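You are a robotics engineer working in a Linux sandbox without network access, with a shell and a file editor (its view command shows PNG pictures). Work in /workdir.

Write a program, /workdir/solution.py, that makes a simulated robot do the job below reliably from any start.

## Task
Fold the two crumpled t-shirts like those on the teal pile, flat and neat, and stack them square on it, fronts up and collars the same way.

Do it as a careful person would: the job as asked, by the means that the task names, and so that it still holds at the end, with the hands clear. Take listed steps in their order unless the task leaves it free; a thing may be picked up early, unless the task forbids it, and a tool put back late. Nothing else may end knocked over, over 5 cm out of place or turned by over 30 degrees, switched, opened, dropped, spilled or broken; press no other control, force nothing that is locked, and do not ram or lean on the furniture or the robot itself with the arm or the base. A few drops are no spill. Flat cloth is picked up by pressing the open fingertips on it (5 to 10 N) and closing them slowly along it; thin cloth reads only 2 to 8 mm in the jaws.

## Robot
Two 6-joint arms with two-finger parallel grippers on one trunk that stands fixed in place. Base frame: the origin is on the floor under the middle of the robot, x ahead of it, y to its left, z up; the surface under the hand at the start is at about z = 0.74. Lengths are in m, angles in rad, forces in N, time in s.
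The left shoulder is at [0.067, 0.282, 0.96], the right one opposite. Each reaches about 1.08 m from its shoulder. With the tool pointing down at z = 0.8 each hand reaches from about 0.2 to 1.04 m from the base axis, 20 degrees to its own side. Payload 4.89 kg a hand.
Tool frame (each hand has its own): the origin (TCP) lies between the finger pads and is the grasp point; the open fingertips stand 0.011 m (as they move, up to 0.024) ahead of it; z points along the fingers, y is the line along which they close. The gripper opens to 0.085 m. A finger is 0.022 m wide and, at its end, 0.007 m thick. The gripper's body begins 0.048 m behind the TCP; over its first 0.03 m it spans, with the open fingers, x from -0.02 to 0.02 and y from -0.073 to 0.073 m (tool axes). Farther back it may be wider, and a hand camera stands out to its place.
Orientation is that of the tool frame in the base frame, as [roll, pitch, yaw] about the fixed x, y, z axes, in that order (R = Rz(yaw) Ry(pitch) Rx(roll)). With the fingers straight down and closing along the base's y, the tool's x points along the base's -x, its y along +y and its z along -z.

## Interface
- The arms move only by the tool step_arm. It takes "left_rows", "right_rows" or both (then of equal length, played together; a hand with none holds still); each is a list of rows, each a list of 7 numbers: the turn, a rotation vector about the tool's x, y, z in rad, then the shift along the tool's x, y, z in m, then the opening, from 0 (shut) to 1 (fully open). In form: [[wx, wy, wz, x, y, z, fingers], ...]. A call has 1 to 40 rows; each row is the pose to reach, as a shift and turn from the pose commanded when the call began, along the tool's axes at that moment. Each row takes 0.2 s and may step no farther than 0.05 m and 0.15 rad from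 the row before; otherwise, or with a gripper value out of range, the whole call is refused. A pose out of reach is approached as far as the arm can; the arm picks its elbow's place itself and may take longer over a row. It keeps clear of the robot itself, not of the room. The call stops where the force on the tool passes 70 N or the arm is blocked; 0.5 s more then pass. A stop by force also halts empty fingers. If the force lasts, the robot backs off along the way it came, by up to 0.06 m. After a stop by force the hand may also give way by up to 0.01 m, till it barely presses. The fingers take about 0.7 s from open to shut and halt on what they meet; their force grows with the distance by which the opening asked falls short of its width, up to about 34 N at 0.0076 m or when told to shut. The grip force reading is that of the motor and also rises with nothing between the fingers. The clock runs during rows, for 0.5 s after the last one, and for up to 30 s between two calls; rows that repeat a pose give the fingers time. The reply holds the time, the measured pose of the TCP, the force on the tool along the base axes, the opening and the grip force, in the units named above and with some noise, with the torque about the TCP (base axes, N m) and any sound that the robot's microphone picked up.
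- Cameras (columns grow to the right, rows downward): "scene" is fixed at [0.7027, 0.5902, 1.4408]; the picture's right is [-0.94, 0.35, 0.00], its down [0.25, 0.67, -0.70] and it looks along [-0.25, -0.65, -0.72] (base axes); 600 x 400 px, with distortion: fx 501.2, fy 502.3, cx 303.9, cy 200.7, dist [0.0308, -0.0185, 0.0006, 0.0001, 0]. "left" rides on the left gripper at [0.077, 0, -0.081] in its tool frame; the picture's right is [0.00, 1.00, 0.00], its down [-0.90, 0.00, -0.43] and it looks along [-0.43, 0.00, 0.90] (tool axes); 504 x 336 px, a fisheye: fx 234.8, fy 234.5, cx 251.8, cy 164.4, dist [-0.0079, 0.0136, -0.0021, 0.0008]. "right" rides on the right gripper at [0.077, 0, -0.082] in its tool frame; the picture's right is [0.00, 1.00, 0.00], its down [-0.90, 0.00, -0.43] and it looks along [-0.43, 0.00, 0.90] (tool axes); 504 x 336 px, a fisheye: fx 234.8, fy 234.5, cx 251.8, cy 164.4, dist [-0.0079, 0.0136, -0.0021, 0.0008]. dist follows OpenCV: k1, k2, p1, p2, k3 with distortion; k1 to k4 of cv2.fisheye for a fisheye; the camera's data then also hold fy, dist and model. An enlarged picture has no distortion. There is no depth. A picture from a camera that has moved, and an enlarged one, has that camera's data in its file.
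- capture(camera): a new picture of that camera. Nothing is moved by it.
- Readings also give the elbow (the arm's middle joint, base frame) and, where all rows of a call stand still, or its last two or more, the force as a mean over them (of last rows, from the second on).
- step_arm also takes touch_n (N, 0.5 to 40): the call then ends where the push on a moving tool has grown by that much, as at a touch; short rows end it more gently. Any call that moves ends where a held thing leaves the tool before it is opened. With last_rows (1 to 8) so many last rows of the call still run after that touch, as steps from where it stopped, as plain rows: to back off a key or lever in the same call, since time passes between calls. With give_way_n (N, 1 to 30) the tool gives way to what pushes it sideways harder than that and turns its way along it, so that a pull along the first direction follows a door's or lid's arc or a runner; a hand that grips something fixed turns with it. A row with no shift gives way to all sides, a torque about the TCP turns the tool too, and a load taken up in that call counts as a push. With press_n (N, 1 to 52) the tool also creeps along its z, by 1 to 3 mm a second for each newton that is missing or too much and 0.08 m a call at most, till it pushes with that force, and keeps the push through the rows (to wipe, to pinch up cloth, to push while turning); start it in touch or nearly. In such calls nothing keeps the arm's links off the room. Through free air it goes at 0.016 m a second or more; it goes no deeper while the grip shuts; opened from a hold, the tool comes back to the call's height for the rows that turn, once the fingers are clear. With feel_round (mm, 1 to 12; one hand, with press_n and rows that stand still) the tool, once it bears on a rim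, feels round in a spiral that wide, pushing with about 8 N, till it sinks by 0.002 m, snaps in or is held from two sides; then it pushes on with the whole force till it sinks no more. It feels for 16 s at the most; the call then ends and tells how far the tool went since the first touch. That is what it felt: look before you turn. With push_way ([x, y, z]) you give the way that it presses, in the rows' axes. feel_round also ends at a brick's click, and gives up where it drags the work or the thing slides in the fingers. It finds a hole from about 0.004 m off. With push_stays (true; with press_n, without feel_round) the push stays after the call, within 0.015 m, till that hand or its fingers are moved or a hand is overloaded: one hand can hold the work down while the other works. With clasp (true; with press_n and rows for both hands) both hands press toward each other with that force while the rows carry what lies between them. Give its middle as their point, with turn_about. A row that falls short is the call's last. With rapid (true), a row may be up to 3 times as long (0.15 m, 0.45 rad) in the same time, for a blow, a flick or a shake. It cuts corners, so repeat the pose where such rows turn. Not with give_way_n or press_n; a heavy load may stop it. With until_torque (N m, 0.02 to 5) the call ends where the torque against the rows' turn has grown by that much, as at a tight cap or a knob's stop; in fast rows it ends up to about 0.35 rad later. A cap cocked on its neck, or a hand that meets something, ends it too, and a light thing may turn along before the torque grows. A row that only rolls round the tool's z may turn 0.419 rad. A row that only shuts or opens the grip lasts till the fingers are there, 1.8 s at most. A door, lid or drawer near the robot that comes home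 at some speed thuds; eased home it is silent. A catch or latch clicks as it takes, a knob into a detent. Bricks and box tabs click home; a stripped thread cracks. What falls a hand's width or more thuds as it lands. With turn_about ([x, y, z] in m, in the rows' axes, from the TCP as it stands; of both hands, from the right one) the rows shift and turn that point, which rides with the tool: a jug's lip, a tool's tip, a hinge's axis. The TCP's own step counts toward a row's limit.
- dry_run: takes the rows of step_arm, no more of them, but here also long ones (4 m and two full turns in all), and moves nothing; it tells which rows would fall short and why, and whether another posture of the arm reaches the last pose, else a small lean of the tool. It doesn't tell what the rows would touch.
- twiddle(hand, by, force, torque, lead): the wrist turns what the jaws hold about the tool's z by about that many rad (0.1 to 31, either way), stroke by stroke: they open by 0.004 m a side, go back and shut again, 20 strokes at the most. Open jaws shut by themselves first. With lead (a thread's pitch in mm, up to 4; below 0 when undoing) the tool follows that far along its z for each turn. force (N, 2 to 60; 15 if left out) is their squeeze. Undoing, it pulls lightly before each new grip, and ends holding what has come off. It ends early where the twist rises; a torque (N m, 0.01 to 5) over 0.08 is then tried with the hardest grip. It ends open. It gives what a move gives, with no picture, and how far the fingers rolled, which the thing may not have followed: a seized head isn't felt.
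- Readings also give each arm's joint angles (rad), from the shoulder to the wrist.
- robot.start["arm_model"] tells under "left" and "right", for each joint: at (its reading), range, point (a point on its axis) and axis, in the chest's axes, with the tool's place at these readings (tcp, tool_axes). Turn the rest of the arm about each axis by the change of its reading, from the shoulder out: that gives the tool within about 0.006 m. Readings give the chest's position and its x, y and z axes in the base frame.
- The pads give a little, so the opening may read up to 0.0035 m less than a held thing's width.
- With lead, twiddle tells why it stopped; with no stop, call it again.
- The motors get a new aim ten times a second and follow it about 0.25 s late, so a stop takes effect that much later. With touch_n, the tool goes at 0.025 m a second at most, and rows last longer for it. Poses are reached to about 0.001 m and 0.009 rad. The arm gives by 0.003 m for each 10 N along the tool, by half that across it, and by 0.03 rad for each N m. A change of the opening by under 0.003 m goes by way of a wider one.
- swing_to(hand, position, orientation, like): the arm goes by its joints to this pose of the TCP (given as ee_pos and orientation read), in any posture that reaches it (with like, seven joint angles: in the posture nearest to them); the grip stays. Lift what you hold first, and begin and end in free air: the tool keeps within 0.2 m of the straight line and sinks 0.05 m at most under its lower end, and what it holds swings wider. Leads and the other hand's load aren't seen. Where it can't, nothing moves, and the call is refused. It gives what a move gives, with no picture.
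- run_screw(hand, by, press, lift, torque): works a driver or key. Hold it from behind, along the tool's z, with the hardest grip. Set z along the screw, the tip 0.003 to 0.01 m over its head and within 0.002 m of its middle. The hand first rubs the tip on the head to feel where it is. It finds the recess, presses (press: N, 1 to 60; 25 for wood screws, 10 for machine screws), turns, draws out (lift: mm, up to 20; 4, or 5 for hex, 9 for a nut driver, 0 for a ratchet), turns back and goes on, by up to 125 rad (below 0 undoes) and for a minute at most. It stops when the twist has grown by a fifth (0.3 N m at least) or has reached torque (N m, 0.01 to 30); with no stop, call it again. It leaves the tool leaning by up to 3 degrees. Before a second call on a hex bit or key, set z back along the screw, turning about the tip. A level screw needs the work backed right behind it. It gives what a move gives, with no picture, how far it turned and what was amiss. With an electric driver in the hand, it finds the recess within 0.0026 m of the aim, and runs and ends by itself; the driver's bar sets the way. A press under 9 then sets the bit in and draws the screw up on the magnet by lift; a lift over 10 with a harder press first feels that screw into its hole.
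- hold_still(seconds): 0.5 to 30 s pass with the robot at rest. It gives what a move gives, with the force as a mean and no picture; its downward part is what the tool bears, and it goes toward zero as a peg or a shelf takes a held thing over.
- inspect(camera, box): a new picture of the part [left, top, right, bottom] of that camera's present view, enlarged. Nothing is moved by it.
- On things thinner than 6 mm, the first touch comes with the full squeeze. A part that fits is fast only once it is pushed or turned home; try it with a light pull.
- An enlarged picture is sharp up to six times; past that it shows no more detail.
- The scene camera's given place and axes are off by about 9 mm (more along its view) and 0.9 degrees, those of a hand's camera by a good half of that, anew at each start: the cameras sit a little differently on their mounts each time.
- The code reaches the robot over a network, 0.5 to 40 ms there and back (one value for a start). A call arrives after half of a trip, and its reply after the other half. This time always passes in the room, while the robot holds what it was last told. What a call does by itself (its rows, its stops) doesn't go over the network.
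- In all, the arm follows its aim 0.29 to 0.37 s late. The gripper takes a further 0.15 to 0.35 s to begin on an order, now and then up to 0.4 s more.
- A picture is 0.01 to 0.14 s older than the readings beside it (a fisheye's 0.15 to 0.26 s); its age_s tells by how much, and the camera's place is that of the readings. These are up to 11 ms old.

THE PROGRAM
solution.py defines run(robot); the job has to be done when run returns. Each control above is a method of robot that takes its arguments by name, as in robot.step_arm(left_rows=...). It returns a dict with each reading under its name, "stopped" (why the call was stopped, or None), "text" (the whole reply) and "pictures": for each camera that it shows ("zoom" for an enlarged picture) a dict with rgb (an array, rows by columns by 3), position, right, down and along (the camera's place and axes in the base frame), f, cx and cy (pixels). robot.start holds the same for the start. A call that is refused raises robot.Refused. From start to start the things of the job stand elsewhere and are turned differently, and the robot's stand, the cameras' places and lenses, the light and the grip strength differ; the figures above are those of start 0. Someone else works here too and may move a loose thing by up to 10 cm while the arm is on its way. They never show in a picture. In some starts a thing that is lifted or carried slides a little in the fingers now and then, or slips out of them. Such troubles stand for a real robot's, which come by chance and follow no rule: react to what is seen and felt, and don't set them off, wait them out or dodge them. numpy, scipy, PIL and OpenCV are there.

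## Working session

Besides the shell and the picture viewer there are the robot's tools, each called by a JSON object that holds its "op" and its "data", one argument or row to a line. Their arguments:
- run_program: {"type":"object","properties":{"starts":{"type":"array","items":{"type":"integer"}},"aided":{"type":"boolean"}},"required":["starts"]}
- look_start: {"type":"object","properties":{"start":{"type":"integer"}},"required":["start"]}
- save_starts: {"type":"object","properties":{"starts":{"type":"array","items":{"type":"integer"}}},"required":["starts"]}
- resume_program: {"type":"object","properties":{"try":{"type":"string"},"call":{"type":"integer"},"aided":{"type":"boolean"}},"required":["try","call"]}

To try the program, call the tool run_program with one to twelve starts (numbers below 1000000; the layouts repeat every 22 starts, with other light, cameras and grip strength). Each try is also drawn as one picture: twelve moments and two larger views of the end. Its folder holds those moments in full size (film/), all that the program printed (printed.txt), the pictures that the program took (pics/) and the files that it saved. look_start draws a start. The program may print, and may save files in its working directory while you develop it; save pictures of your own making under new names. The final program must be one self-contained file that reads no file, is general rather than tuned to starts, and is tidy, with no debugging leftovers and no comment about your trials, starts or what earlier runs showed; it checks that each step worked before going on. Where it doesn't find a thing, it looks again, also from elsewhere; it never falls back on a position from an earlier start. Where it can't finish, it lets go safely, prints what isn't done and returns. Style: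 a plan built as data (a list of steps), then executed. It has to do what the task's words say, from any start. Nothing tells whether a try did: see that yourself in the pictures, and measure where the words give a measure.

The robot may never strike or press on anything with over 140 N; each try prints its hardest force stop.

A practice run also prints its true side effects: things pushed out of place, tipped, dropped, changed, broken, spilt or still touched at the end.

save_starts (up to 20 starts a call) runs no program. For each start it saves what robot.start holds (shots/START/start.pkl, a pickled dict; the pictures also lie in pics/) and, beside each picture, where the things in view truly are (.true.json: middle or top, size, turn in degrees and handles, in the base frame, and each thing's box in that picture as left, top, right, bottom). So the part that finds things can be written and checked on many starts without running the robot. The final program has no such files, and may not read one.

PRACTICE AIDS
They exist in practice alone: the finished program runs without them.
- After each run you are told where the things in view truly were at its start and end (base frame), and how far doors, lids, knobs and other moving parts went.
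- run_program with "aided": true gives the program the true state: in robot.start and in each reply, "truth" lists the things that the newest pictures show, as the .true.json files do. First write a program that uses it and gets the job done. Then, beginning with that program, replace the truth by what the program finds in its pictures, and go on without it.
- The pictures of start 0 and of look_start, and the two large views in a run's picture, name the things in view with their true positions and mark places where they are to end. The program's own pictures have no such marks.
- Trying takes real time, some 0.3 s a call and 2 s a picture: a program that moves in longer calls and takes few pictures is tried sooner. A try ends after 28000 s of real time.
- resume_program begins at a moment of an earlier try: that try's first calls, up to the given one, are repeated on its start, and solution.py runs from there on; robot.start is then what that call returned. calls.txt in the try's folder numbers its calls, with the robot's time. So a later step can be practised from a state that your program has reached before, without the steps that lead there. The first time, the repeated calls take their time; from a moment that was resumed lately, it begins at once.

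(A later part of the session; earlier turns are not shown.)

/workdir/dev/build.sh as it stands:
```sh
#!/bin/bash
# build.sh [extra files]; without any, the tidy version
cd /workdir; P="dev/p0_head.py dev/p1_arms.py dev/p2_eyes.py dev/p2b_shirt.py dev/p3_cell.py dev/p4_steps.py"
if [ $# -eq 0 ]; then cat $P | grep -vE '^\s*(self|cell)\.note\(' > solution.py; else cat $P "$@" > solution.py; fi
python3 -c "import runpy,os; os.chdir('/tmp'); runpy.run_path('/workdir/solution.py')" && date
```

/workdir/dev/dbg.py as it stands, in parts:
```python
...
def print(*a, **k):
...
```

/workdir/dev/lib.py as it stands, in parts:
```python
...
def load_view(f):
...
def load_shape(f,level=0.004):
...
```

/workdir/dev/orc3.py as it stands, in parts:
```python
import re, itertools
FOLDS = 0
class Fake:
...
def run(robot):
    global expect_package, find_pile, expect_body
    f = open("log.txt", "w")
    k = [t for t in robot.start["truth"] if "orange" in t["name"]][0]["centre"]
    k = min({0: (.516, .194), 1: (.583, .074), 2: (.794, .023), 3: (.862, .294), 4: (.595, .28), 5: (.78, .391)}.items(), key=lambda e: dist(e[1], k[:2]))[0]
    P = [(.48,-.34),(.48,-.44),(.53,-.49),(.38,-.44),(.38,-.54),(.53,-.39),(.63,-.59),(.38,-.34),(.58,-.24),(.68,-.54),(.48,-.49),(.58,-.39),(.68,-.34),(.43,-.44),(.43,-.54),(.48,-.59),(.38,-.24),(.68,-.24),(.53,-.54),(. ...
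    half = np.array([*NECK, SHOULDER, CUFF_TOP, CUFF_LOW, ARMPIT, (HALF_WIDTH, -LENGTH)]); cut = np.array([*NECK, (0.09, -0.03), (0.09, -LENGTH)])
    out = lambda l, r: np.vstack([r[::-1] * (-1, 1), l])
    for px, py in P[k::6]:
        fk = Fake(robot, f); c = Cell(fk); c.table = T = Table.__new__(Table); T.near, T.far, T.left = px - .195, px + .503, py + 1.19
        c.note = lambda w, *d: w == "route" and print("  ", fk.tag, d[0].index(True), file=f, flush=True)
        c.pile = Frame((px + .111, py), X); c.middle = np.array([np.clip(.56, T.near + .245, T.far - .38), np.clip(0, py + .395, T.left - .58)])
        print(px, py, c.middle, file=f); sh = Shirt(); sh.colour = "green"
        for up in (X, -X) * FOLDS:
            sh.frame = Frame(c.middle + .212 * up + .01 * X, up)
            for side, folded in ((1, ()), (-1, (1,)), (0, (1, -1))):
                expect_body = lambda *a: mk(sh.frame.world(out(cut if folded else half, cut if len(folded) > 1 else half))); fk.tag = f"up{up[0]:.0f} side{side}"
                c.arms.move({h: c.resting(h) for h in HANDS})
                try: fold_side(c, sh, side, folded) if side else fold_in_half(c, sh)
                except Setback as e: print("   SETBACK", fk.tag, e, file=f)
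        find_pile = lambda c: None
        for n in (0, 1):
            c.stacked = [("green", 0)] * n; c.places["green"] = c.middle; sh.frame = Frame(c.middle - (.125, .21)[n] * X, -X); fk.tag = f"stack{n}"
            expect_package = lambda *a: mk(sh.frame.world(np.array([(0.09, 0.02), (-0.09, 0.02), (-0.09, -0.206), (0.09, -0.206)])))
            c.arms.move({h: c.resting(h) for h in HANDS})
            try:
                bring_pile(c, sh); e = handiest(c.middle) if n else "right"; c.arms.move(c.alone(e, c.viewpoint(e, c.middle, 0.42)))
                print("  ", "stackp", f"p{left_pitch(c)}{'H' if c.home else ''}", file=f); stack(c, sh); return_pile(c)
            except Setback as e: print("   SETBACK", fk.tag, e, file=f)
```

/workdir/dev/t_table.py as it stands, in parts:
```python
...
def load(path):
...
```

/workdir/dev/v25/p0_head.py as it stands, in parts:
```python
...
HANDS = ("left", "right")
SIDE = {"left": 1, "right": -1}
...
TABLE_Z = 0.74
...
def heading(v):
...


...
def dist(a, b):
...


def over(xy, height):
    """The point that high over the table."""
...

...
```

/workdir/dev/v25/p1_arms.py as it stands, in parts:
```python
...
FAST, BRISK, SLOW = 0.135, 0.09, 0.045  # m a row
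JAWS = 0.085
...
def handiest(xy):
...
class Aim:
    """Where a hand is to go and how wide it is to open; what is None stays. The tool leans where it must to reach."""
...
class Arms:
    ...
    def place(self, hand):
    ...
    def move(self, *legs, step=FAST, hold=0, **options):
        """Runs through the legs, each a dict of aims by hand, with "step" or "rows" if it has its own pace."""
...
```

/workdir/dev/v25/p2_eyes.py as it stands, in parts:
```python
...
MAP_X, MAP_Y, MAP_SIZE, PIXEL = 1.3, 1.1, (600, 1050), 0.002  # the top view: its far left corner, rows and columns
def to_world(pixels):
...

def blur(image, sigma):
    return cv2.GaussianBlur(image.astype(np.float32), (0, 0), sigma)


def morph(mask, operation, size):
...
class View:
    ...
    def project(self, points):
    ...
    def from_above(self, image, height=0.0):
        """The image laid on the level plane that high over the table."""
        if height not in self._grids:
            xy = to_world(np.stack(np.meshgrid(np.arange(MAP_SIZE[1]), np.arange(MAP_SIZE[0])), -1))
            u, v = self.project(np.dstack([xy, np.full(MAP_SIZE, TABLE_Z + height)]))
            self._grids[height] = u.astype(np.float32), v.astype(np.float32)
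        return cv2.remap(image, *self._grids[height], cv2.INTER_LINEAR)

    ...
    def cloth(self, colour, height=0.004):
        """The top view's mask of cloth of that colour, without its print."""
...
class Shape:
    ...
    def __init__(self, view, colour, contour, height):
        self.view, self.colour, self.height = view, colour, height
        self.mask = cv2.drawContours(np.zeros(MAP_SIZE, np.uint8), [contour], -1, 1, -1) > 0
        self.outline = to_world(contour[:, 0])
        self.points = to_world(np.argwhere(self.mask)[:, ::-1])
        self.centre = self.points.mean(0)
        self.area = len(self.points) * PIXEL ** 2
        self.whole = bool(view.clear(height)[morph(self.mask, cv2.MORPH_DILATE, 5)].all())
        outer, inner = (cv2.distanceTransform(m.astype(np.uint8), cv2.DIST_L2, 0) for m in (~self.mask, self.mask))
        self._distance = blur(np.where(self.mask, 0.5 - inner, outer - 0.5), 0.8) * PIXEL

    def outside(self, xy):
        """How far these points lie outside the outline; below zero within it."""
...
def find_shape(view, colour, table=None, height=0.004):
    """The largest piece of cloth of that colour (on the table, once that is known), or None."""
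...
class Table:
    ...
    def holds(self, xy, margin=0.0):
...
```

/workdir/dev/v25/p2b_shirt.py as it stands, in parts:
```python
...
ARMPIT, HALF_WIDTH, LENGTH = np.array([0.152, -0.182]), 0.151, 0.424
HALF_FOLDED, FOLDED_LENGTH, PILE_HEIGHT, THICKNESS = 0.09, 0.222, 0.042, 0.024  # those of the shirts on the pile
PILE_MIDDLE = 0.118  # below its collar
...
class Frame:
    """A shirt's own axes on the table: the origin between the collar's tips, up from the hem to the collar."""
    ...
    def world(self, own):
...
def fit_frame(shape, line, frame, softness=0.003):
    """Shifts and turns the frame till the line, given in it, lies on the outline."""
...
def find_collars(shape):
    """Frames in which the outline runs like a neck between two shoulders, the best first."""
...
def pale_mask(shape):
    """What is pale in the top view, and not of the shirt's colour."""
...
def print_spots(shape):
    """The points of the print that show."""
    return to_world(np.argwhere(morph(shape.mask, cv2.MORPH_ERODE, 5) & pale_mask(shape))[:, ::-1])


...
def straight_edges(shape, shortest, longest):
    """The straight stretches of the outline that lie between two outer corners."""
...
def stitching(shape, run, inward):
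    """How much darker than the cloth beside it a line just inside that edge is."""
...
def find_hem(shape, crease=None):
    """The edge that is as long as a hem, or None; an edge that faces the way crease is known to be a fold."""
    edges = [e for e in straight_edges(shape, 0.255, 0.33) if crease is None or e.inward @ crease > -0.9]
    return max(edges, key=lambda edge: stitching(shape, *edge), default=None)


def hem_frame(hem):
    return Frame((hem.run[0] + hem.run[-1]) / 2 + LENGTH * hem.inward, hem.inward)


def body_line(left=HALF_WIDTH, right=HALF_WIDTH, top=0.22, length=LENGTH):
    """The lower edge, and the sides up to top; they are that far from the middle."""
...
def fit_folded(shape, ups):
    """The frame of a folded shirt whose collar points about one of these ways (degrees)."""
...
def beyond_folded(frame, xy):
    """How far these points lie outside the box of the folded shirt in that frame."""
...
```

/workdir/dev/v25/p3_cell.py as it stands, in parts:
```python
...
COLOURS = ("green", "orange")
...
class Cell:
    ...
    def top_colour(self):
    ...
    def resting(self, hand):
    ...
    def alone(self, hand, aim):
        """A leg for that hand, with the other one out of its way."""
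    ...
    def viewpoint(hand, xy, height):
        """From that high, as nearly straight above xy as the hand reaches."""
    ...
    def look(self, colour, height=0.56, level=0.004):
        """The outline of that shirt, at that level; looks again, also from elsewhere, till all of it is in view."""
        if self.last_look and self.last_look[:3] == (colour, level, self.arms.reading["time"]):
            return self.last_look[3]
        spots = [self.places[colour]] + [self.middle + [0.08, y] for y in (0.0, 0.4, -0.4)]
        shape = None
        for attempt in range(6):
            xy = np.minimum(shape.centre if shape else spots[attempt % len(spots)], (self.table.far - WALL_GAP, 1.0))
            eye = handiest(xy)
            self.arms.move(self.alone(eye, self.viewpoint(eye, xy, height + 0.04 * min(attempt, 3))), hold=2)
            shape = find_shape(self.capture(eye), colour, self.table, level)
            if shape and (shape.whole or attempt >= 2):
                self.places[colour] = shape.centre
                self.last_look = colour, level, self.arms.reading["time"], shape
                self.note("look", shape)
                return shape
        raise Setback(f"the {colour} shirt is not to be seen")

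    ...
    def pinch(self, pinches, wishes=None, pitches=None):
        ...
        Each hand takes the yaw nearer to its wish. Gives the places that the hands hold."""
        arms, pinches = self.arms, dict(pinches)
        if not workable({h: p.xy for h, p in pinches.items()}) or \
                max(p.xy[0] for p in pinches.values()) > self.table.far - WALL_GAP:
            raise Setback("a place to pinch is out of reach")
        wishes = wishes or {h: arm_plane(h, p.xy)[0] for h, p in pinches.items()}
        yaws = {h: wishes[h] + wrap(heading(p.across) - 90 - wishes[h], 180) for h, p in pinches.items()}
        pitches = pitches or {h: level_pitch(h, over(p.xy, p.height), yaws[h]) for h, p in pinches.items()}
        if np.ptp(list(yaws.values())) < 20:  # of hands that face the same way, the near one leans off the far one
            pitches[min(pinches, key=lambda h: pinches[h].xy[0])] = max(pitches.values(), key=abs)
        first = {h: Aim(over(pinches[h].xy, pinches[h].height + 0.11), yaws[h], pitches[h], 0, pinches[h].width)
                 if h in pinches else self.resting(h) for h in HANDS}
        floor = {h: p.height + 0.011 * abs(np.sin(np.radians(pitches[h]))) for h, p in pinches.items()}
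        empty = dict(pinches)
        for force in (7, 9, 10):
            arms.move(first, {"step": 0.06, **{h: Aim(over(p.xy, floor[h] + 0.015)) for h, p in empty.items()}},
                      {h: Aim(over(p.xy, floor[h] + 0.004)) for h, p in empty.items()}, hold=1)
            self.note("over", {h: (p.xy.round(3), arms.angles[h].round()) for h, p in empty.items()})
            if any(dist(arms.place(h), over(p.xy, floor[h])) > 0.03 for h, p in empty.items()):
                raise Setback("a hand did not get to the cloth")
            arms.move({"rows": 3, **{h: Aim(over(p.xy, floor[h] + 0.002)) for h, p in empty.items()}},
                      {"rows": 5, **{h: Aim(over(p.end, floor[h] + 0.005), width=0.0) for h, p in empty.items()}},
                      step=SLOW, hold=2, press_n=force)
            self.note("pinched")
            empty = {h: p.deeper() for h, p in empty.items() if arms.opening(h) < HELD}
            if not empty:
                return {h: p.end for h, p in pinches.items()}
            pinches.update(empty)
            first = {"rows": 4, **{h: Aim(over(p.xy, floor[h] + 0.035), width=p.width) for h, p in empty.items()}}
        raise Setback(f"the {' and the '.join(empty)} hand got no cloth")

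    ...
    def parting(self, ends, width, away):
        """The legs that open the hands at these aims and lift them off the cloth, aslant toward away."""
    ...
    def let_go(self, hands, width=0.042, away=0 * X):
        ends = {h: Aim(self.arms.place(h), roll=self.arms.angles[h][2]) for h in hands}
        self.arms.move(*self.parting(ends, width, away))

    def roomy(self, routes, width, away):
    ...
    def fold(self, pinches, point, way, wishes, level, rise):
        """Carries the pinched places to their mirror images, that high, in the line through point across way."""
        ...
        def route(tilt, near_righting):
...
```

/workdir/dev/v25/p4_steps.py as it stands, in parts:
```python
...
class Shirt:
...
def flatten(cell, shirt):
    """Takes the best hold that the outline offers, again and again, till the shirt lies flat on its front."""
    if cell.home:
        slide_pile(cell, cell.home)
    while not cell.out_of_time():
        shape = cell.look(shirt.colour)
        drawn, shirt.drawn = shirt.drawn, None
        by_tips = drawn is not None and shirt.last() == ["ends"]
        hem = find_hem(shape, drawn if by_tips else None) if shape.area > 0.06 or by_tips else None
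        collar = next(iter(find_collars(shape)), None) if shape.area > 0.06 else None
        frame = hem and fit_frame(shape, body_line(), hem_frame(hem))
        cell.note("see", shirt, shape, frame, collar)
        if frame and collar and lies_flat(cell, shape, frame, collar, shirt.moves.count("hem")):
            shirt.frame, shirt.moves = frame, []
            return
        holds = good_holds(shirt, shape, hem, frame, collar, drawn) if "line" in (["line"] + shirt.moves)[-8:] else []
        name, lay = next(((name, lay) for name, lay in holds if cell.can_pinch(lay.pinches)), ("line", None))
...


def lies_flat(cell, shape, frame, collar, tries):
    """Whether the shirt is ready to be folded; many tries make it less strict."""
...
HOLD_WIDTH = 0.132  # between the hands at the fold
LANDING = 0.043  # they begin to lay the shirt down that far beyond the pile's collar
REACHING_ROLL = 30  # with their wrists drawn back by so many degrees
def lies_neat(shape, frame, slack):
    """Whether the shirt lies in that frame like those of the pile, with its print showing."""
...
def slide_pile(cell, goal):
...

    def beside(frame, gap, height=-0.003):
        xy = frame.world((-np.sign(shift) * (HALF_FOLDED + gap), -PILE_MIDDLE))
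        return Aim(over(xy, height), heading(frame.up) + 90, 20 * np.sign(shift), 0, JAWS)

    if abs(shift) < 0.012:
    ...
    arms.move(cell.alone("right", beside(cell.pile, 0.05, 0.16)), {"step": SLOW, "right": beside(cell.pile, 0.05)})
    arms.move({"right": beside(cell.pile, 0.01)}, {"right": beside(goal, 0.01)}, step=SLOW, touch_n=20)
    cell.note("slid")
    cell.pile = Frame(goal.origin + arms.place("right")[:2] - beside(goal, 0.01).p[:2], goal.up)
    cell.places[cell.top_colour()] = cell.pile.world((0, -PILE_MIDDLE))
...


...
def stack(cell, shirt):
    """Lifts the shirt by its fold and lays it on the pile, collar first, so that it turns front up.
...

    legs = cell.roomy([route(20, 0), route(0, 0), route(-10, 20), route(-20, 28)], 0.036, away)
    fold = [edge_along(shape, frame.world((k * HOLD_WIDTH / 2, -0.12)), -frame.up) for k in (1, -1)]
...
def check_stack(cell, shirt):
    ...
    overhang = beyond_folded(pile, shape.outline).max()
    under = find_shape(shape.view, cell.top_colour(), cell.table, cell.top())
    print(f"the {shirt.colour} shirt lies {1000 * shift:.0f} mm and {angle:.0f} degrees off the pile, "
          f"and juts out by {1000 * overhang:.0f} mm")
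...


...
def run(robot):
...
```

```bash
cd /workdir; cat > /tmp/ed.py <<'EOF'
def sub(f, a, b):
    s = open(f).read(); assert s.count(a) == 1, (f, a, s.count(a)); open(f, 'w').write(s.replace(a, b))
EOF
cat > /tmp/e1.py <<'EOF'
exec(open('/tmp/ed.py').read())
S, C, P = 'dev/p2b_shirt.py', 'dev/p3_cell.py', 'dev/p4_steps.py'
sub(S, '''    """The edge that is as long as a hem, or None; an edge that faces the way crease is known to be a fold."""
    edges = [e for e in straight_edges(shape, 0.255, 0.33) if crease is None or e.inward @ crease > -0.9]
    return max(edges, key=lambda edge: stitching(shape, *edge), default=None)


def hem_frame(hem):
    return Frame((hem.run[0] + hem.run[-1]) / 2 + LENGTH * hem.inward, hem.inward)
''', '''    """The edge that is most like a hem and the shirt's frame by it, if any; one facing the way crease is a fold."""
    best, best_score = (None, None), -0.15
    for edge in straight_edges(shape, 0.255, 0.33):
        if crease is None or edge.inward @ crease > -0.9:
            start = Frame((edge.run[0] + edge.run[-1]) / 2 + LENGTH * edge.inward, edge.inward)
            frame = fit_frame(shape, body_line(), start)
            score = stitching(shape, *edge) - 8 * min(frame.misfit, 0.02)
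            if score > best_score:
                best, best_score = (edge, frame), score
    return best
''')
sub(P, '''        hem = find_hem(shape, drawn if by_tips else None) if shape.area > 0.06 or by_tips else None
        collar = next(iter(find_collars(shape)), None) if shape.area > 0.06 else None
        frame = hem and fit_frame(shape, body_line(), hem_frame(hem))
''', '''        hem, frame = find_hem(shape, drawn if by_tips else None) if shape.area > 0.06 or by_tips else (None, None)
        collar = next(iter(find_collars(shape)), None) if shape.area > 0.06 else None
''')
sub(P, '''        if frame and collar and lies_flat(''', '''        if shirt.moves and frame and collar and lies_flat(''')
sub(P, 'LANDING = 0.043', 'LANDING = 0.038')
sub(P, '[route(20, 0), route(0, 0), route(-10, 20), route(-20, 28)]', '[route(20, 0), route(-10, 20), route(-20, 28)]')
sub(P, '''    def beside(frame, gap, height=-0.003):
        xy = frame.world((-np.sign(shift) * (HALF_FOLDED + gap), -PILE_MIDDLE))
        return Aim(over(xy, height), heading(frame.up) + 90, 20 * np.sign(shift), 0, JAWS)
''', '''    def beside(frame, gap, height=-0.005):
        xy = frame.world((-np.sign(shift) * (HALF_FOLDED + gap), -PILE_MIDDLE))
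        return Aim(over(xy, height), heading(frame.up) + 90, 12 * np.sign(shift), 0, JAWS)
''')
sub(P, '''    arms.move({"right": beside(cell.pile, 0.01)}, {"right": beside(goal, 0.01)}, step=SLOW, touch_n=20)
    cell.note("slid")
''', '''    legs = [{"right": beside(cell.pile, 0.01)}, {"right": beside(goal, 0.01)}]
    for _ in range(5):
        if not arms.move(*legs, step=SLOW, touch_n=20):
            break
        cell.note("slid")
        legs = legs[-1:]
    cell.note("slid")
''')
sub(C, '''            eye = handiest(xy)
            self.arms.move(self.alone(eye, self.viewpoint(eye, xy, height + 0.04 * min(attempt, 3))), hold=2)
''', '''            eye = handiest(xy)
            aim = self.viewpoint(eye, xy, height + 0.04 * min(attempt, 3))
            self.arms.move(self.alone(eye, aim), hold=2)
            if dist(self.arms.place(eye), aim.p) > 0.1:  # the arms are in each other's way
                self.let_go(HANDS)
                self.arms.move(self.alone(eye, aim), hold=2)
''')
sub(C, '''        if np.ptp(list(yaws.values())) < 20:  # of hands that face the same way, the near one leans off the far one
            pitches[min(pinches, key=lambda h: pinches[h].xy[0])] = max(pitches.values(), key=abs)
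        first = {h: Aim(over(pinches[h].xy, pinches[h].height + 0.11), yaws[h], pitches[h], 0, pinches[h].width)
                 if h in pinches else self.resting(h) for h in HANDS}
''', '''        near = min(pinches, key=lambda h: pinches[h].xy[0])
        if np.ptp(list(yaws.values())) < 20:  # of hands that face the same way, the near one leans off the far one
            pitches[near] = max(pitches.values(), key=abs)
        above = {h: Aim(over(pinches[h].xy, pinches[h].height + 0.11), yaws[h], pitches[h], 0, pinches[h].width)
                 if h in pinches else self.resting(h) for h in HANDS}
        approach, gap = [above], above["left"].p[1] - above["right"].p[1]
        if gap < 0.1:  # where their ways cross, the near hand waits for the far one
            waiting = Aim(above[near].p + np.r_[0, SIDE[near] * (0.25 - gap), 0.08], *above[near].angles)
            approach.insert(0, {**above, near: waiting})
''')
sub(C, '''            arms.move(first, {"step": 0.06,''', '''            arms.move(*approach, {"step": 0.06,''')
sub(C, '''            first = {"rows": 4, **{h: Aim(over(p.xy, floor[h] + 0.035), width=p.width) for h, p in empty.items()}}
''', '''            lifted = {h: Aim(over(p.xy, floor[h] + 0.035), width=p.width) for h, p in empty.items()}
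            approach = [{"rows": 4, **lifted}]
''')
sub(C, '''        ends = {h: Aim(self.arms.place(h), roll=self.arms.angles[h][2]) for h in hands}
        self.arms.move(*self.parting(ends, width, away))
''', '''        """Opens the hands and lifts them; straight up if they are blocked on the way aslant."""
        for shift in (away, 0 * X):
            ends = {h: Aim(self.arms.place(h), roll=self.arms.angles[h][2]) for h in hands}
            if not self.arms.move(*self.parting(ends, width, shift)):
                break
''')
EOF
python3 /tmp/e1.py; cat dev/orc_show.py; cat dev/h.py | head -40
```

```text
import sys,glob
for f in sorted(glob.glob(f'runs/{sys.argv[1]}*/log.txt')):
    o=''
    for l in open(f):
        l=l.rstrip()
        if l.startswith('right'): continue
        if not l.startswith(' '): o+='\n'+l+' '
        elif 'BAD' in l or 'SETB' in l: o+='\n'+l[:150]+'\n'
        else: o+=' '+(l.split()[-1] if 'stack' not in l else 's'+l.split()[-1])
    print(o,end='')
import sys,os,glob; sys.path.insert(0,'/workdir/dev')
from mock import Mock
os.makedirs('/tmp/mock',exist_ok=True); os.chdir('/tmp/mock'); [os.remove(f) for f in glob.glob('*')]
exec(open('/workdir/solution.py').read())
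m=Mock(int(sys.argv[1])); UP=direction(float(sys.argv[2])); G={}
half=np.array([*NECK,SHOULDER,CUFF_TOP,CUFF_LOW,ARMPIT,(HALF_WIDTH,-LENGTH)]); cut=np.array([*NECK,(0.09,-0.03),(0.09,-LENGTH)])
def after(name, fn, cls=None):
    o = getattr(cls,name) if cls else globals()[name]
    def g(*a):
        r=o(*a); fn(*a); return r
    setattr(cls,name,g) if cls else globals().__setitem__(name,g)
F=lambda c: Frame(c.middle+0.212*UP,UP)
out=lambda l,r: np.vstack([r[::-1]*(-1,1),l])
after('draw_out',lambda c,sh,*a: m.paint(Frame(c.middle+0.2*direction(float(sys.argv[2])+30),direction(float(sys.argv[2])+30)).world(out(half,half)),sh.colour) or G.update(col=sh.colour))
after('spread',lambda c,*a: m.paint(F(c).world(out(half,half)),G['col']),Cell)
after('fold_side',lambda c,sh,side,folded: m.paint(F(c).world(out(cut,cut if folded else half)),sh.colour))
box=np.array([(0.09,0.02),(-0.09,0.02),(-0.09,-0.206),(0.09,-0.206)])
after('fold_in_half',lambda c,sh: m.paint(F(c).world(box),sh.colour))
after('turn_fold_away',lambda c,sh: UP[0]>0 and m.paint(Frame(c.middle-0.125*X,-X).world(box),sh.colour))
after('stack',lambda c,sh: m.paint(c.pile.world(out(*[np.array([*NECK,(0.09,-0.035),(0.09,-0.222)])]*2)),sh.colour))
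_cs=check_stack
def check_stack(c,sh):
    try: _cs(c,sh)
    except Undone: c.stacked.append((sh.colour,c.pile))
_mv=Arms.move
def mv(a,*l,**k):
    r=_mv(a,*l,**k); P={h:a.place(h) for h in HANDS}
    tilt={h:round(np.degrees(np.arccos(-a.axes(h)[2,2]))) for h in HANDS}; cl=clearance(P)
    if cl<0.125 or any(tilt[h]>40 for h in HANDS): print(f'   !! t={m.t:.0f} clearance {cl:.3f}',tilt,{h:P[h].round(2).tolist() for h in HANDS})
    return r
Arms.move=mv
_pl=make_plan
def make_plan(): return _pl()[:9]
run(m); _print('mock time',round(m.t))
```

```bash
cd /workdir; python3 - <<'EOF'
s=open('dev/orc3.py').read()
s=s.replace("FOLDS = 0","FOLDS = 1")
s=s.replace("""                c.arms.move({h: c.resting(h) for h in HANDS})
                try: fold_side""","""                c.arms.move({h: c.resting(h) for h in HANDS}); e = handiest(c.middle + (0, .01 * up[0] * (1 if px > .5 else -1))); c.arms.move(c.alone(e, c.viewpoint(e, c.middle, 0.56)))
                try: fold_side""")
s=s.replace("for px, py in P[k::6]:","for px, py in P[:18][k::6]:")
open('dev/orc3.py','w').write(s)
EOF
dev/build.sh dev/orc3.py
```

```text
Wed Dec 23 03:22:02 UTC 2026
```

{"op": "run_program", "data": {
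  "starts": [3,5,10,13,14,18],
  "aided": true
}}

```text
start 3: the program ran to its end; ended at 7 s after 168 calls; force stops 0; side effects: none; picture: runs/027_start3/film.png
truly, at the start (base frame, m): orange t-shirt middle [0.516, 0.194, 0.774], its own corners (two of the hem, then the upper outer ends) [[0.437, 0.164, 0.742], [0.504, 0.195, 0.741], [0.58, 0.105, 0.741], [0.444, 0.245, 0.741]], the middle of its top edge [0.597, 0.191, 0.745], 18% lying open; green t-shirt middle [0.59, -0.167, 0.778], its own corners (two of the hem, then the upper outer ends) [[0.583, -0.213, 0.741], [0.565, -0.162, 0.742], [0.603, -0.081, 0.749], [0.641, -0.22, 0.741]], the middle of its top edge [0.576, -0.139, 0.813], 16% lying open; folded class t-shirt middle [0.38, -0.44, 0.771], turned -89.0 degrees; folded class t-shirt middle [0.39, -0.436, 0.75], turned -91.0 degrees
truly, at the end (base frame, m): orange t-shirt middle [0.516, 0.194, 0.774], its own corners (two of the hem, then the upper outer ends) [[0.437, 0.164, 0.742], [0.504, 0.195, 0.741], [0.58, 0.105, 0.741], [0.444, 0.245, 0.741]], the middle of its top edge [0.597, 0.191, 0.745], 18% lying open; green t-shirt middle [0.59, -0.167, 0.778], its own corners (two of the hem, then the upper outer ends) [[0.583, -0.213, 0.741], [0.565, -0.162, 0.742], [0.603, -0.081, 0.749], [0.641, -0.22, 0.741]], the middle of its top edge [0.576, -0.139, 0.813], 16% lying open; folded class t-shirt middle [0.38, -0.44, 0.771], turned -89.0 degrees; folded class t-shirt middle [0.39, -0.436, 0.75], turned -91.0 degrees

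start 5: the program ran to its end; ended at 6 s after 160 calls; force stops 0; side effects: none; picture: runs/027_start5/film.png
truly, at the start (base frame, m): orange t-shirt middle [0.583, 0.074, 0.774], its own corners (two of the hem, then the upper outer ends) [[0.499, 0.078, 0.742], [0.572, 0.08, 0.741], [0.607, -0.033, 0.741], [0.537, 0.149, 0.741]], the middle of its top edge [0.657, 0.04, 0.745], 18% lying open; green t-shirt middle [0.495, -0.251, 0.778], its own corners (two of the hem, then the upper outer ends) [[0.477, -0.294, 0.741], [0.472, -0.241, 0.742], [0.528, -0.171, 0.749], [0.532, -0.314, 0.741]], the middle of its top edge [0.488, -0.22, 0.813], 17% lying open
truly, at the end (base frame, m): orange t-shirt middle [0.583, 0.074, 0.774], its own corners (two of the hem, then the upper outer ends) [[0.499, 0.078, 0.742], [0.572, 0.08, 0.741], [0.607, -0.033, 0.741], [0.537, 0.149, 0.741]], the middle of its top edge [0.657, 0.04, 0.745], 18% lying open; green t-shirt middle [0.495, -0.251, 0.778], its own corners (two of the hem, then the upper outer ends) [[0.477, -0.294, 0.741], [0.472, -0.241, 0.742], [0.528, -0.171, 0.749], [0.532, -0.314, 0.741]], the middle of its top edge [0.488, -0.22, 0.813], 17% lying open

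start 10: the program ran to its end; ended at 6 s after 161 calls; force stops 0; side effects: none; picture: runs/027_start10/film.png
truly, at the start (base frame, m): orange t-shirt middle [0.595, 0.28, 0.774], its own corners (two of the hem, then the upper outer ends) [[0.513, 0.302, 0.742], [0.585, 0.288, 0.741], [0.595, 0.171, 0.741], [0.566, 0.364, 0.741]], the middle of its top edge [0.66, 0.231, 0.745], 18% lying open; green t-shirt middle [0.49, -0.066, 0.779], its own corners (two of the hem, then the upper outer ends) [[0.467, -0.107, 0.741], [0.468, -0.054, 0.742], [0.531, 0.009, 0.749], [0.519, -0.134, 0.741]], the middle of its top edge [0.486, -0.035, 0.813], 17% lying open; folded class t-shirt middle [0.38, -0.34, 0.771], turned -89.0 degrees
truly, at the end (base frame, m): orange t-shirt middle [0.595, 0.28, 0.774], its own corners (two of the hem, then the upper outer ends) [[0.513, 0.302, 0.742], [0.585, 0.288, 0.741], [0.595, 0.171, 0.741], [0.566, 0.364, 0.741]], the middle of its top edge [0.66, 0.231, 0.745], 18% lying open; green t-shirt middle [0.49, -0.066, 0.779], its own corners (two of the hem, then the upper outer ends) [[0.467, -0.107, 0.741], [0.468, -0.054, 0.742], [0.531, 0.009, 0.749], [0.519, -0.134, 0.741]], the middle of its top edge [0.486, -0.035, 0.813], 17% lying open; folded class t-shirt middle [0.38, -0.34, 0.771], turned -89.0 degrees

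start 13: the program ran to its end; ended at 11 s after 165 calls; force stops 0; side effects: none; picture: runs/027_start13/film.png
truly, at the start (base frame, m): orange t-shirt middle [0.78, 0.391, 0.774], its own corners (two of the hem, then the upper outer ends) [[0.706, 0.349, 0.742], [0.767, 0.39, 0.741], [0.857, 0.313, 0.741], [0.7, 0.43, 0.741]], the middle of its top edge [0.86, 0.402, 0.745], 19% lying open; green t-shirt middle [0.805, 0.034, 0.779], its own corners (two of the hem, then the upper outer ends) [[0.817, -0.011, 0.741], [0.78, 0.028, 0.742], [0.782, 0.117, 0.749], [0.873, 0.005, 0.741]], the middle of its top edge [0.78, 0.053, 0.813], 17% lying open; folded class t-shirt middle [0.58, -0.24, 0.771], turned -89.0 degrees; folded class t-shirt middle [0.59, -0.236, 0.75], turned -91.0 degrees
truly, at the end (base frame, m): orange t-shirt middle [0.78, 0.391, 0.774], its own corners (two of the hem, then the upper outer ends) [[0.706, 0.349, 0.742], [0.767, 0.39, 0.741], [0.857, 0.313, 0.741], [0.7, 0.43, 0.741]], the middle of its top edge [0.86, 0.402, 0.745], 19% lying open; green t-shirt middle [0.805, 0.034, 0.779], its own corners (two of the hem, then the upper outer ends) [[0.817, -0.011, 0.741], [0.78, 0.028, 0.742], [0.782, 0.117, 0.749], [0.873, 0.005, 0.741]], the middle of its top edge [0.78, 0.053, 0.813], 17% lying open; folded class t-shirt middle [0.58, -0.24, 0.771], turned -89.0 degrees; folded class t-shirt middle [0.59, -0.236, 0.75], turned -91.0 degrees

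start 14: the program ran to its end; ended at 6 s after 158 calls; force stops 0; side effects: none; picture: runs/027_start14/film.png
truly, at the start (base frame, m): orange t-shirt middle [0.794, 0.023, 0.774], its own corners (two of the hem, then the upper outer ends) [[0.709, 0.022, 0.742], [0.782, 0.028, 0.741], [0.823, -0.083, 0.741], [0.744, 0.096, 0.741]], the middle of its top edge [0.869, -0.008, 0.745], 19% lying open; green t-shirt middle [0.879, -0.287, 0.778], its own corners (two of the hem, then the upper outer ends) [[0.858, -0.329, 0.741], [0.856, -0.276, 0.742], [0.917, -0.21, 0.749], [0.911, -0.353, 0.741]], the middle of its top edge [0.873, -0.256, 0.813], 17% lying open; folded class t-shirt middle [0.68, -0.539, 0.771], turned -89.0 degrees; folded class t-shirt middle [0.69, -0.535, 0.75], turned -91.0 degrees
truly, at the end (base frame, m): orange t-shirt middle [0.794, 0.023, 0.774], its own corners (two of the hem, then the upper outer ends) [[0.709, 0.022, 0.742], [0.782, 0.028, 0.741], [0.823, -0.083, 0.741], [0.744, 0.096, 0.741]], the middle of its top edge [0.869, -0.008, 0.745], 19% lying open; green t-shirt middle [0.879, -0.287, 0.778], its own corners (two of the hem, then the upper outer ends) [[0.858, -0.329, 0.741], [0.856, -0.276, 0.742], [0.917, -0.21, 0.749], [0.911, -0.353, 0.741]], the middle of its top edge [0.873, -0.256, 0.813], 17% lying open; folded class t-shirt middle [0.68, -0.539, 0.771], turned -89.0 degrees; folded class t-shirt middle [0.69, -0.535, 0.75], turned -91.0 degrees

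start 18: the program ran to its end; ended at 8 s after 184 calls; force stops 0; side effects: none; picture: runs/027_start18/film.png
truly, at the start (base frame, m): orange t-shirt middle [0.862, 0.294, 0.774], its own corners (two of the hem, then the upper outer ends) [[0.779, 0.311, 0.742], [0.852, 0.301, 0.741], [0.869, 0.185, 0.741], [0.828, 0.376, 0.741]], the middle of its top edge [0.93, 0.249, 0.745], 18% lying open; green t-shirt middle [0.897, -0.099, 0.778], its own corners (two of the hem, then the upper outer ends) [[0.893, -0.145, 0.741], [0.871, -0.096, 0.742], [0.904, -0.013, 0.749], [0.951, -0.148, 0.741]], the middle of its top edge [0.88, -0.072, 0.813], 17% lying open; folded class t-shirt middle [0.68, -0.34, 0.771], turned -89.0 degrees; folded class t-shirt middle [0.69, -0.336, 0.75], turned -91.0 degrees
truly, at the end (base frame, m): orange t-shirt middle [0.862, 0.294, 0.774], its own corners (two of the hem, then the upper outer ends) [[0.779, 0.311, 0.742], [0.852, 0.301, 0.741], [0.869, 0.185, 0.741], [0.828, 0.376, 0.741]], the middle of its top edge [0.93, 0.249, 0.745], 18% lying open; green t-shirt middle [0.897, -0.099, 0.778], its own corners (two of the hem, then the upper outer ends) [[0.893, -0.145, 0.741], [0.871, -0.096, 0.742], [0.904, -0.013, 0.749], [0.951, -0.148, 0.741]], the middle of its top edge [0.88, -0.072, 0.813], 17% lying open; folded class t-shirt middle [0.68, -0.34, 0.771], turned -89.0 degrees; folded class t-shirt middle [0.69, -0.336, 0.75], turned -91.0 degrees
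```

```bash
cd /workdir; python3 dev/orc_show.py 027
```

```text
0.38 -0.54 [0.503 0.   ]  0 0 0 0 0 0 sp25 s2 sp30 s2
0.48 -0.49 [0.56 0.  ]  0 0 0 0 0 0 sp30 s1 sp30 s0
0.38 -0.24 [0.503 0.155]  0 0 0 0
   BAD up-1 side-1 10 right hand would fall short: row 7 (row 7: the arm would meet the other arm; short by 0.006 m and 0.0 rad; another posture of th
 0 0 sp0 s0 sp0 s0
0.53 -0.39 [0.58  0.005]  0 0 0 0 0 0 sp10 s0 sp10 s0
0.58 -0.39 [0.63  0.005]  0 0 0 0 0 0 sp20 s0 sp20 s0
0.68 -0.24 [0.73  0.155]  0 3
   BAD up1 side-1 11 right hand would fall short: row 12 (row 12: the arm would meet the other arm; short by 0.003 m and 0.0 rad; another posture of t
 0 3
   BAD up-1 side-1 11 left hand would fall short: row 9, 10 (row 9: the arm would meet the other arm; short by 0.036 m and 0.0 rad; another posture of
 3
   BAD up-1 side-1 11 left hand would fall short: row 7 (row 7: the arm would meet the other arm; short by 0.008 m and 0.017 rad; another posture of t
 0 sp5 s0 sp10 s0
0.53 -0.49 [0.58 0.  ]  0 0 0 0 0 0 sp35 s0 sp35 s0
0.58 -0.24 [0.63  0.155]  0 0 0 0 0 0 sp0 s0 sp0 s0
0.43 -0.54 [0.553 0.   ]  0 0 0 0 0 0 sp35 s1 sp35 s1
0.38 -0.44 [0.503 0.   ]  0 0 0 0 0 0 sp0 s2 sp5 s2
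0.68 -0.54 [0.73 0.  ]  0 0 0 0 0 0 sp10H s0 sp15H s0
0.48 -0.59 [0.56 0.  ]  0 0 0 0 0 0 sp0H s0 sp0H s0
0.48 -0.34 [0.56  0.055]  0 0 0 0 0 0 sp0 s0 sp0 s0
0.63 -0.59 [0.68 0.  ]  0 0 0 0 0 0 sp0H s0 sp0H s0
0.68 -0.34 [0.73  0.055]  0 0 0 0 0 0 sp30 s0 sp35 s0
0.48 -0.44 [0.56 0.  ]  0 0 0 0 0 0 sp15 s0 sp15 s0
0.38 -0.34 [0.503 0.055]  0 0 0 0 0 0 sp0 s1 sp0 s1
0.43 -0.44 [0.553 0.   ]  0 0 0 0 0 0 sp5 s1 sp10 s1
```

```bash
cd /workdir; cat > /tmp/b.py <<'EOF'
exec(open('/workdir/dev/lib.py').read())
import re
for d in sorted(glob.glob('/workdir/runs/02[0-5]_*')):
    L=open(d+'/log.txt').read().split('\n'); last=None; route=None
    for i,l in enumerate(L):
        m=re.search(r'\] look o(\d+)',l)
        if m: last=m.group(1)
        if re.search(r'\] stack \[',l):
            try: c=pickle.load(open(f'{d}/c{last}.pkl','rb'))
            except Exception: continue
            P=Frame(*c['pile']); v,col,t,T=load_view(f'{d}/v{last}.pkl')
            n=1 if t is None or t['top_z']<0.83 else 2
            top=PILE_HEIGHT+(n-1)*THICKNESS
            s=find_shape(v,col,T,top+THICKNESS-0.006); fr=fit_folded(s,[heading(P.up)])
            under='teal' if n==1 else [c for c in COLOURS if c!=col][0]
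            pts=to_world(np.argwhere(v.cloth(under,top))[:,::-1]); b=beyond_folded(fr,pts); o=s.outside(pts)
            print(d[14:],n,under,[round(float(((b>k)&(b<0.15)).sum()*4e-2),1) for k in (0.01,0.015,0.02,0.025,0.03)],[round(float(((o>k)&(o<0.15)).sum()*4e-2),1) for k in (0.01,0.015,0.02,0.025,0.03)],'cm2')
EOF
python3 /tmp/b.py
```

```text
020_start23 1 teal [0.1, 0.0, 0.0, 0.0, 0.0] [7.1, 2.2, 0.4, 0.0, 0.0] cm2
020_start23 2 green [0.4, 0.0, 0.0, 0.0, 0.0] [2.0, 0.0, 0.0, 0.0, 0.0] cm2
020_start25 1 teal [0.0, 0.0, 0.0, 0.0, 0.0] [1.6, 0.1, 0.0, 0.0, 0.0] cm2
020_start25 2 green [4.9, 4.3, 3.9, 3.5, 2.9] [9.3, 3.0, 0.7, 0.0, 0.0] cm2
020_start27 1 teal [2.2, 0.3, 0.0, 0.0, 0.0] [26.8, 17.8, 9.9, 4.0, 0.6] cm2
020_start27 2 green [0.0, 0.0, 0.0, 0.0, 0.0] [0.0, 0.0, 0.0, 0.0, 0.0] cm2
020_start35 1 teal [0.0, 0.0, 0.0, 0.0, 0.0] [0.5, 0.0, 0.0, 0.0, 0.0] cm2
020_start35 2 green [0.0, 0.0, 0.0, 0.0, 0.0] [1.5, 0.0, 0.0, 0.0, 0.0] cm2
020_start36 2 orange [0.0, 0.0, 0.0, 0.0, 0.0] [0.0, 0.0, 0.0, 0.0, 0.0] cm2
020_start36 2 green [2.2, 0.6, 0.0, 0.0, 0.0] [12.7, 6.1, 2.2, 0.2, 0.0] cm2
020_start40 1 teal [0.3, 0.0, 0.0, 0.0, 0.0] [7.8, 3.0, 0.3, 0.0, 0.0] cm2
020_start40 2 green [0.7, 0.0, 0.0, 0.0, 0.0] [0.8, 0.0, 0.0, 0.0, 0.0] cm2
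022_start27 1 teal [0.0, 0.0, 0.0, 0.0, 0.0] [0.0, 0.0, 0.0, 0.0, 0.0] cm2
023_start36 1 teal [0.0, 0.0, 0.0, 0.0, 0.0] [0.0, 0.0, 0.0, 0.0, 0.0] cm2
025_start22 1 teal [0.0, 0.0, 0.0, 0.0, 0.0] [0.0, 0.0, 0.0, 0.0, 0.0] cm2
025_start24 1 teal [2.2, 0.0, 0.0, 0.0, 0.0] [6.2, 1.4, 0.0, 0.0, 0.0] cm2
025_start24 2 green [0.0, 0.0, 0.0, 0.0, 0.0] [0.6, 0.0, 0.0, 0.0, 0.0] cm2
025_start31 1 teal [0.0, 0.0, 0.0, 0.0, 0.0] [0.0, 0.0, 0.0, 0.0, 0.0] cm2
025_start31 2 green [0.0, 0.0, 0.0, 0.0, 0.0] [0.0, 0.0, 0.0, 0.0, 0.0] cm2
025_start32 1 teal [0.0, 0.0, 0.0, 0.0, 0.0] [0.0, 0.0, 0.0, 0.0, 0.0] cm2
025_start32 2 green [0.0, 0.0, 0.0, 0.0, 0.0] [0.5, 0.0, 0.0, 0.0, 0.0] cm2
025_start47 1 teal [0.4, 0.0, 0.0, 0.0, 0.0] [1.8, 0.0, 0.0, 0.0, 0.0] cm2
025_start47 1 teal [0.0, 0.0, 0.0, 0.0, 0.0] [0.0, 0.0, 0.0, 0.0, 0.0] cm2
025_start47 2 green [0.0, 0.0, 0.0, 0.0, 0.0] [0.3, 0.0, 0.0, 0.0, 0.0] cm2
025_start62 1 teal [0.0, 0.0, 0.0, 0.0, 0.0] [1.6, 0.0, 0.0, 0.0, 0.0] cm2
025_start62 2 green [0.0, 0.0, 0.0, 0.0, 0.0] [0.0, 0.0, 0.0, 0.0, 0.0] cm2
```

```bash
cd /workdir; cat > /tmp/e1.py <<'EOF'
exec(open('/tmp/ed.py').read())
E, S, C, P = 'dev/p2_eyes.py', 'dev/p2b_shirt.py', 'dev/p3_cell.py', 'dev/p4_steps.py'
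sub(E, '''def blur(image, sigma):''', '''def points_of(mask):
    """The places on the table of a mask's pixels."""
    return to_world(np.argwhere(mask)[:, ::-1])


MAP_POINTS = points_of(np.ones(MAP_SIZE)).reshape(*MAP_SIZE, 2)


def blur(image, sigma):''')
sub(E, '''            xy = to_world(np.stack(np.meshgrid(np.arange(MAP_SIZE[1]), np.arange(MAP_SIZE[0])), -1))
            u, v = self.project(np.dstack([xy, np.full(MAP_SIZE, TABLE_Z + height)]))
''', '''            u, v = self.project(np.dstack([MAP_POINTS, np.full(MAP_SIZE, TABLE_Z + height)]))
''')
sub(E, '''        xy = to_world(np.stack(np.meshgrid(np.arange(MAP_SIZE[1]), np.arange(MAP_SIZE[0])), -1))
        mask &= table.holds(xy, -0.06)
''', '''        mask &= table.holds(MAP_POINTS, -0.06)
''')
sub(E, 'self.points = to_world(np.argwhere(self.mask)[:, ::-1])', 'self.points = points_of(self.mask)')
sub(S, 'return to_world(np.argwhere(morph(shape.mask, cv2.MORPH_ERODE, 5) & pale_mask(shape))[:, ::-1])', 'return points_of(morph(shape.mask, cv2.MORPH_ERODE, 5) & pale_mask(shape))')
sub(P, '''    under = find_shape(shape.view, cell.top_colour(), cell.table, cell.top())
''', '''    under = shape.outside(points_of(shape.view.cloth(cell.top_colour(), cell.top())))
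    uncovered = np.count_nonzero((0.025 * slack < under) & (under < 0.15)) * PIXEL ** 2
''')
sub(P, '''    if max(shift / 0.022, abs(angle) / 10, overhang / 0.03) > slack or not lies_neat(shape, frame, slack) \\
            or (under and under.area > 0.01):
''', '''    if max(shift / 0.022, abs(angle) / 10, overhang / 0.03, uncovered / 0.0008) > slack \\
            or not lies_neat(shape, frame, slack):
''')
EOF
python3 /tmp/e1.py; dev/build.sh dev/dbg.py; for a in "3 0" "13 180"; do python3 dev/h.py $a 2>&1 | tail -8; done
python3 - <<'EOF'
exec(open('/workdir/dev/lib.py').read())
s,t=load_shape('/workdir/runs/025_start22/v07.pkl'); print(s.outside(points_of(np.zeros(MAP_SIZE))), MAP_POINTS[3,7], to_world([7,3]))
h,f=find_hem(s); print(f.misfit, heading(f.up))
EOF
```

```text
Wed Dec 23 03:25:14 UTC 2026
   !! t=102 clearance 0.118 {'left': 32, 'right': 30} {'left': [0.52, -0.37, 1.05], 'right': [0.53, -0.5, 1.05]}
   !! t=105 clearance 0.081 {'left': 20, 'right': 18} {'left': [0.29, -0.37, 0.81], 'right': [0.29, -0.51, 0.81]}
   !! t=107 clearance 0.070 {'left': 0, 'right': 0} {'left': [0.26, -0.37, 0.92], 'right': [0.26, -0.51, 0.92]}
done
mock time 109
   !! t=59 clearance 0.053 {'left': 0, 'right': 15} {'left': [0.82, 0.3, 0.74], 'right': [0.55, 0.37, 0.75]}
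   !! t=62 clearance 0.062 {'left': 0, 'right': 15} {'left': [0.82, 0.28, 0.75], 'right': [0.55, 0.35, 0.75]}
done
mock time 101
[] [1.294 1.086] [1.294 1.086]
0.0029898618996183307 1.1334423281432957
```

```bash
cd /workdir; dev/build.sh; awk 'length>120' solution.py; grep -n -E 'note\(|truth|open\(|pickle' solution.py; wc -l solution.py; python3 -m pyflakes solution.py 2>&1 | head; mkdir -p dev/v28; cp dev/p*.py solution.py dev/v28/
```

```text
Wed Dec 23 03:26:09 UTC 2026
1382 solution.py
python3.13: No module named pyflakes
```

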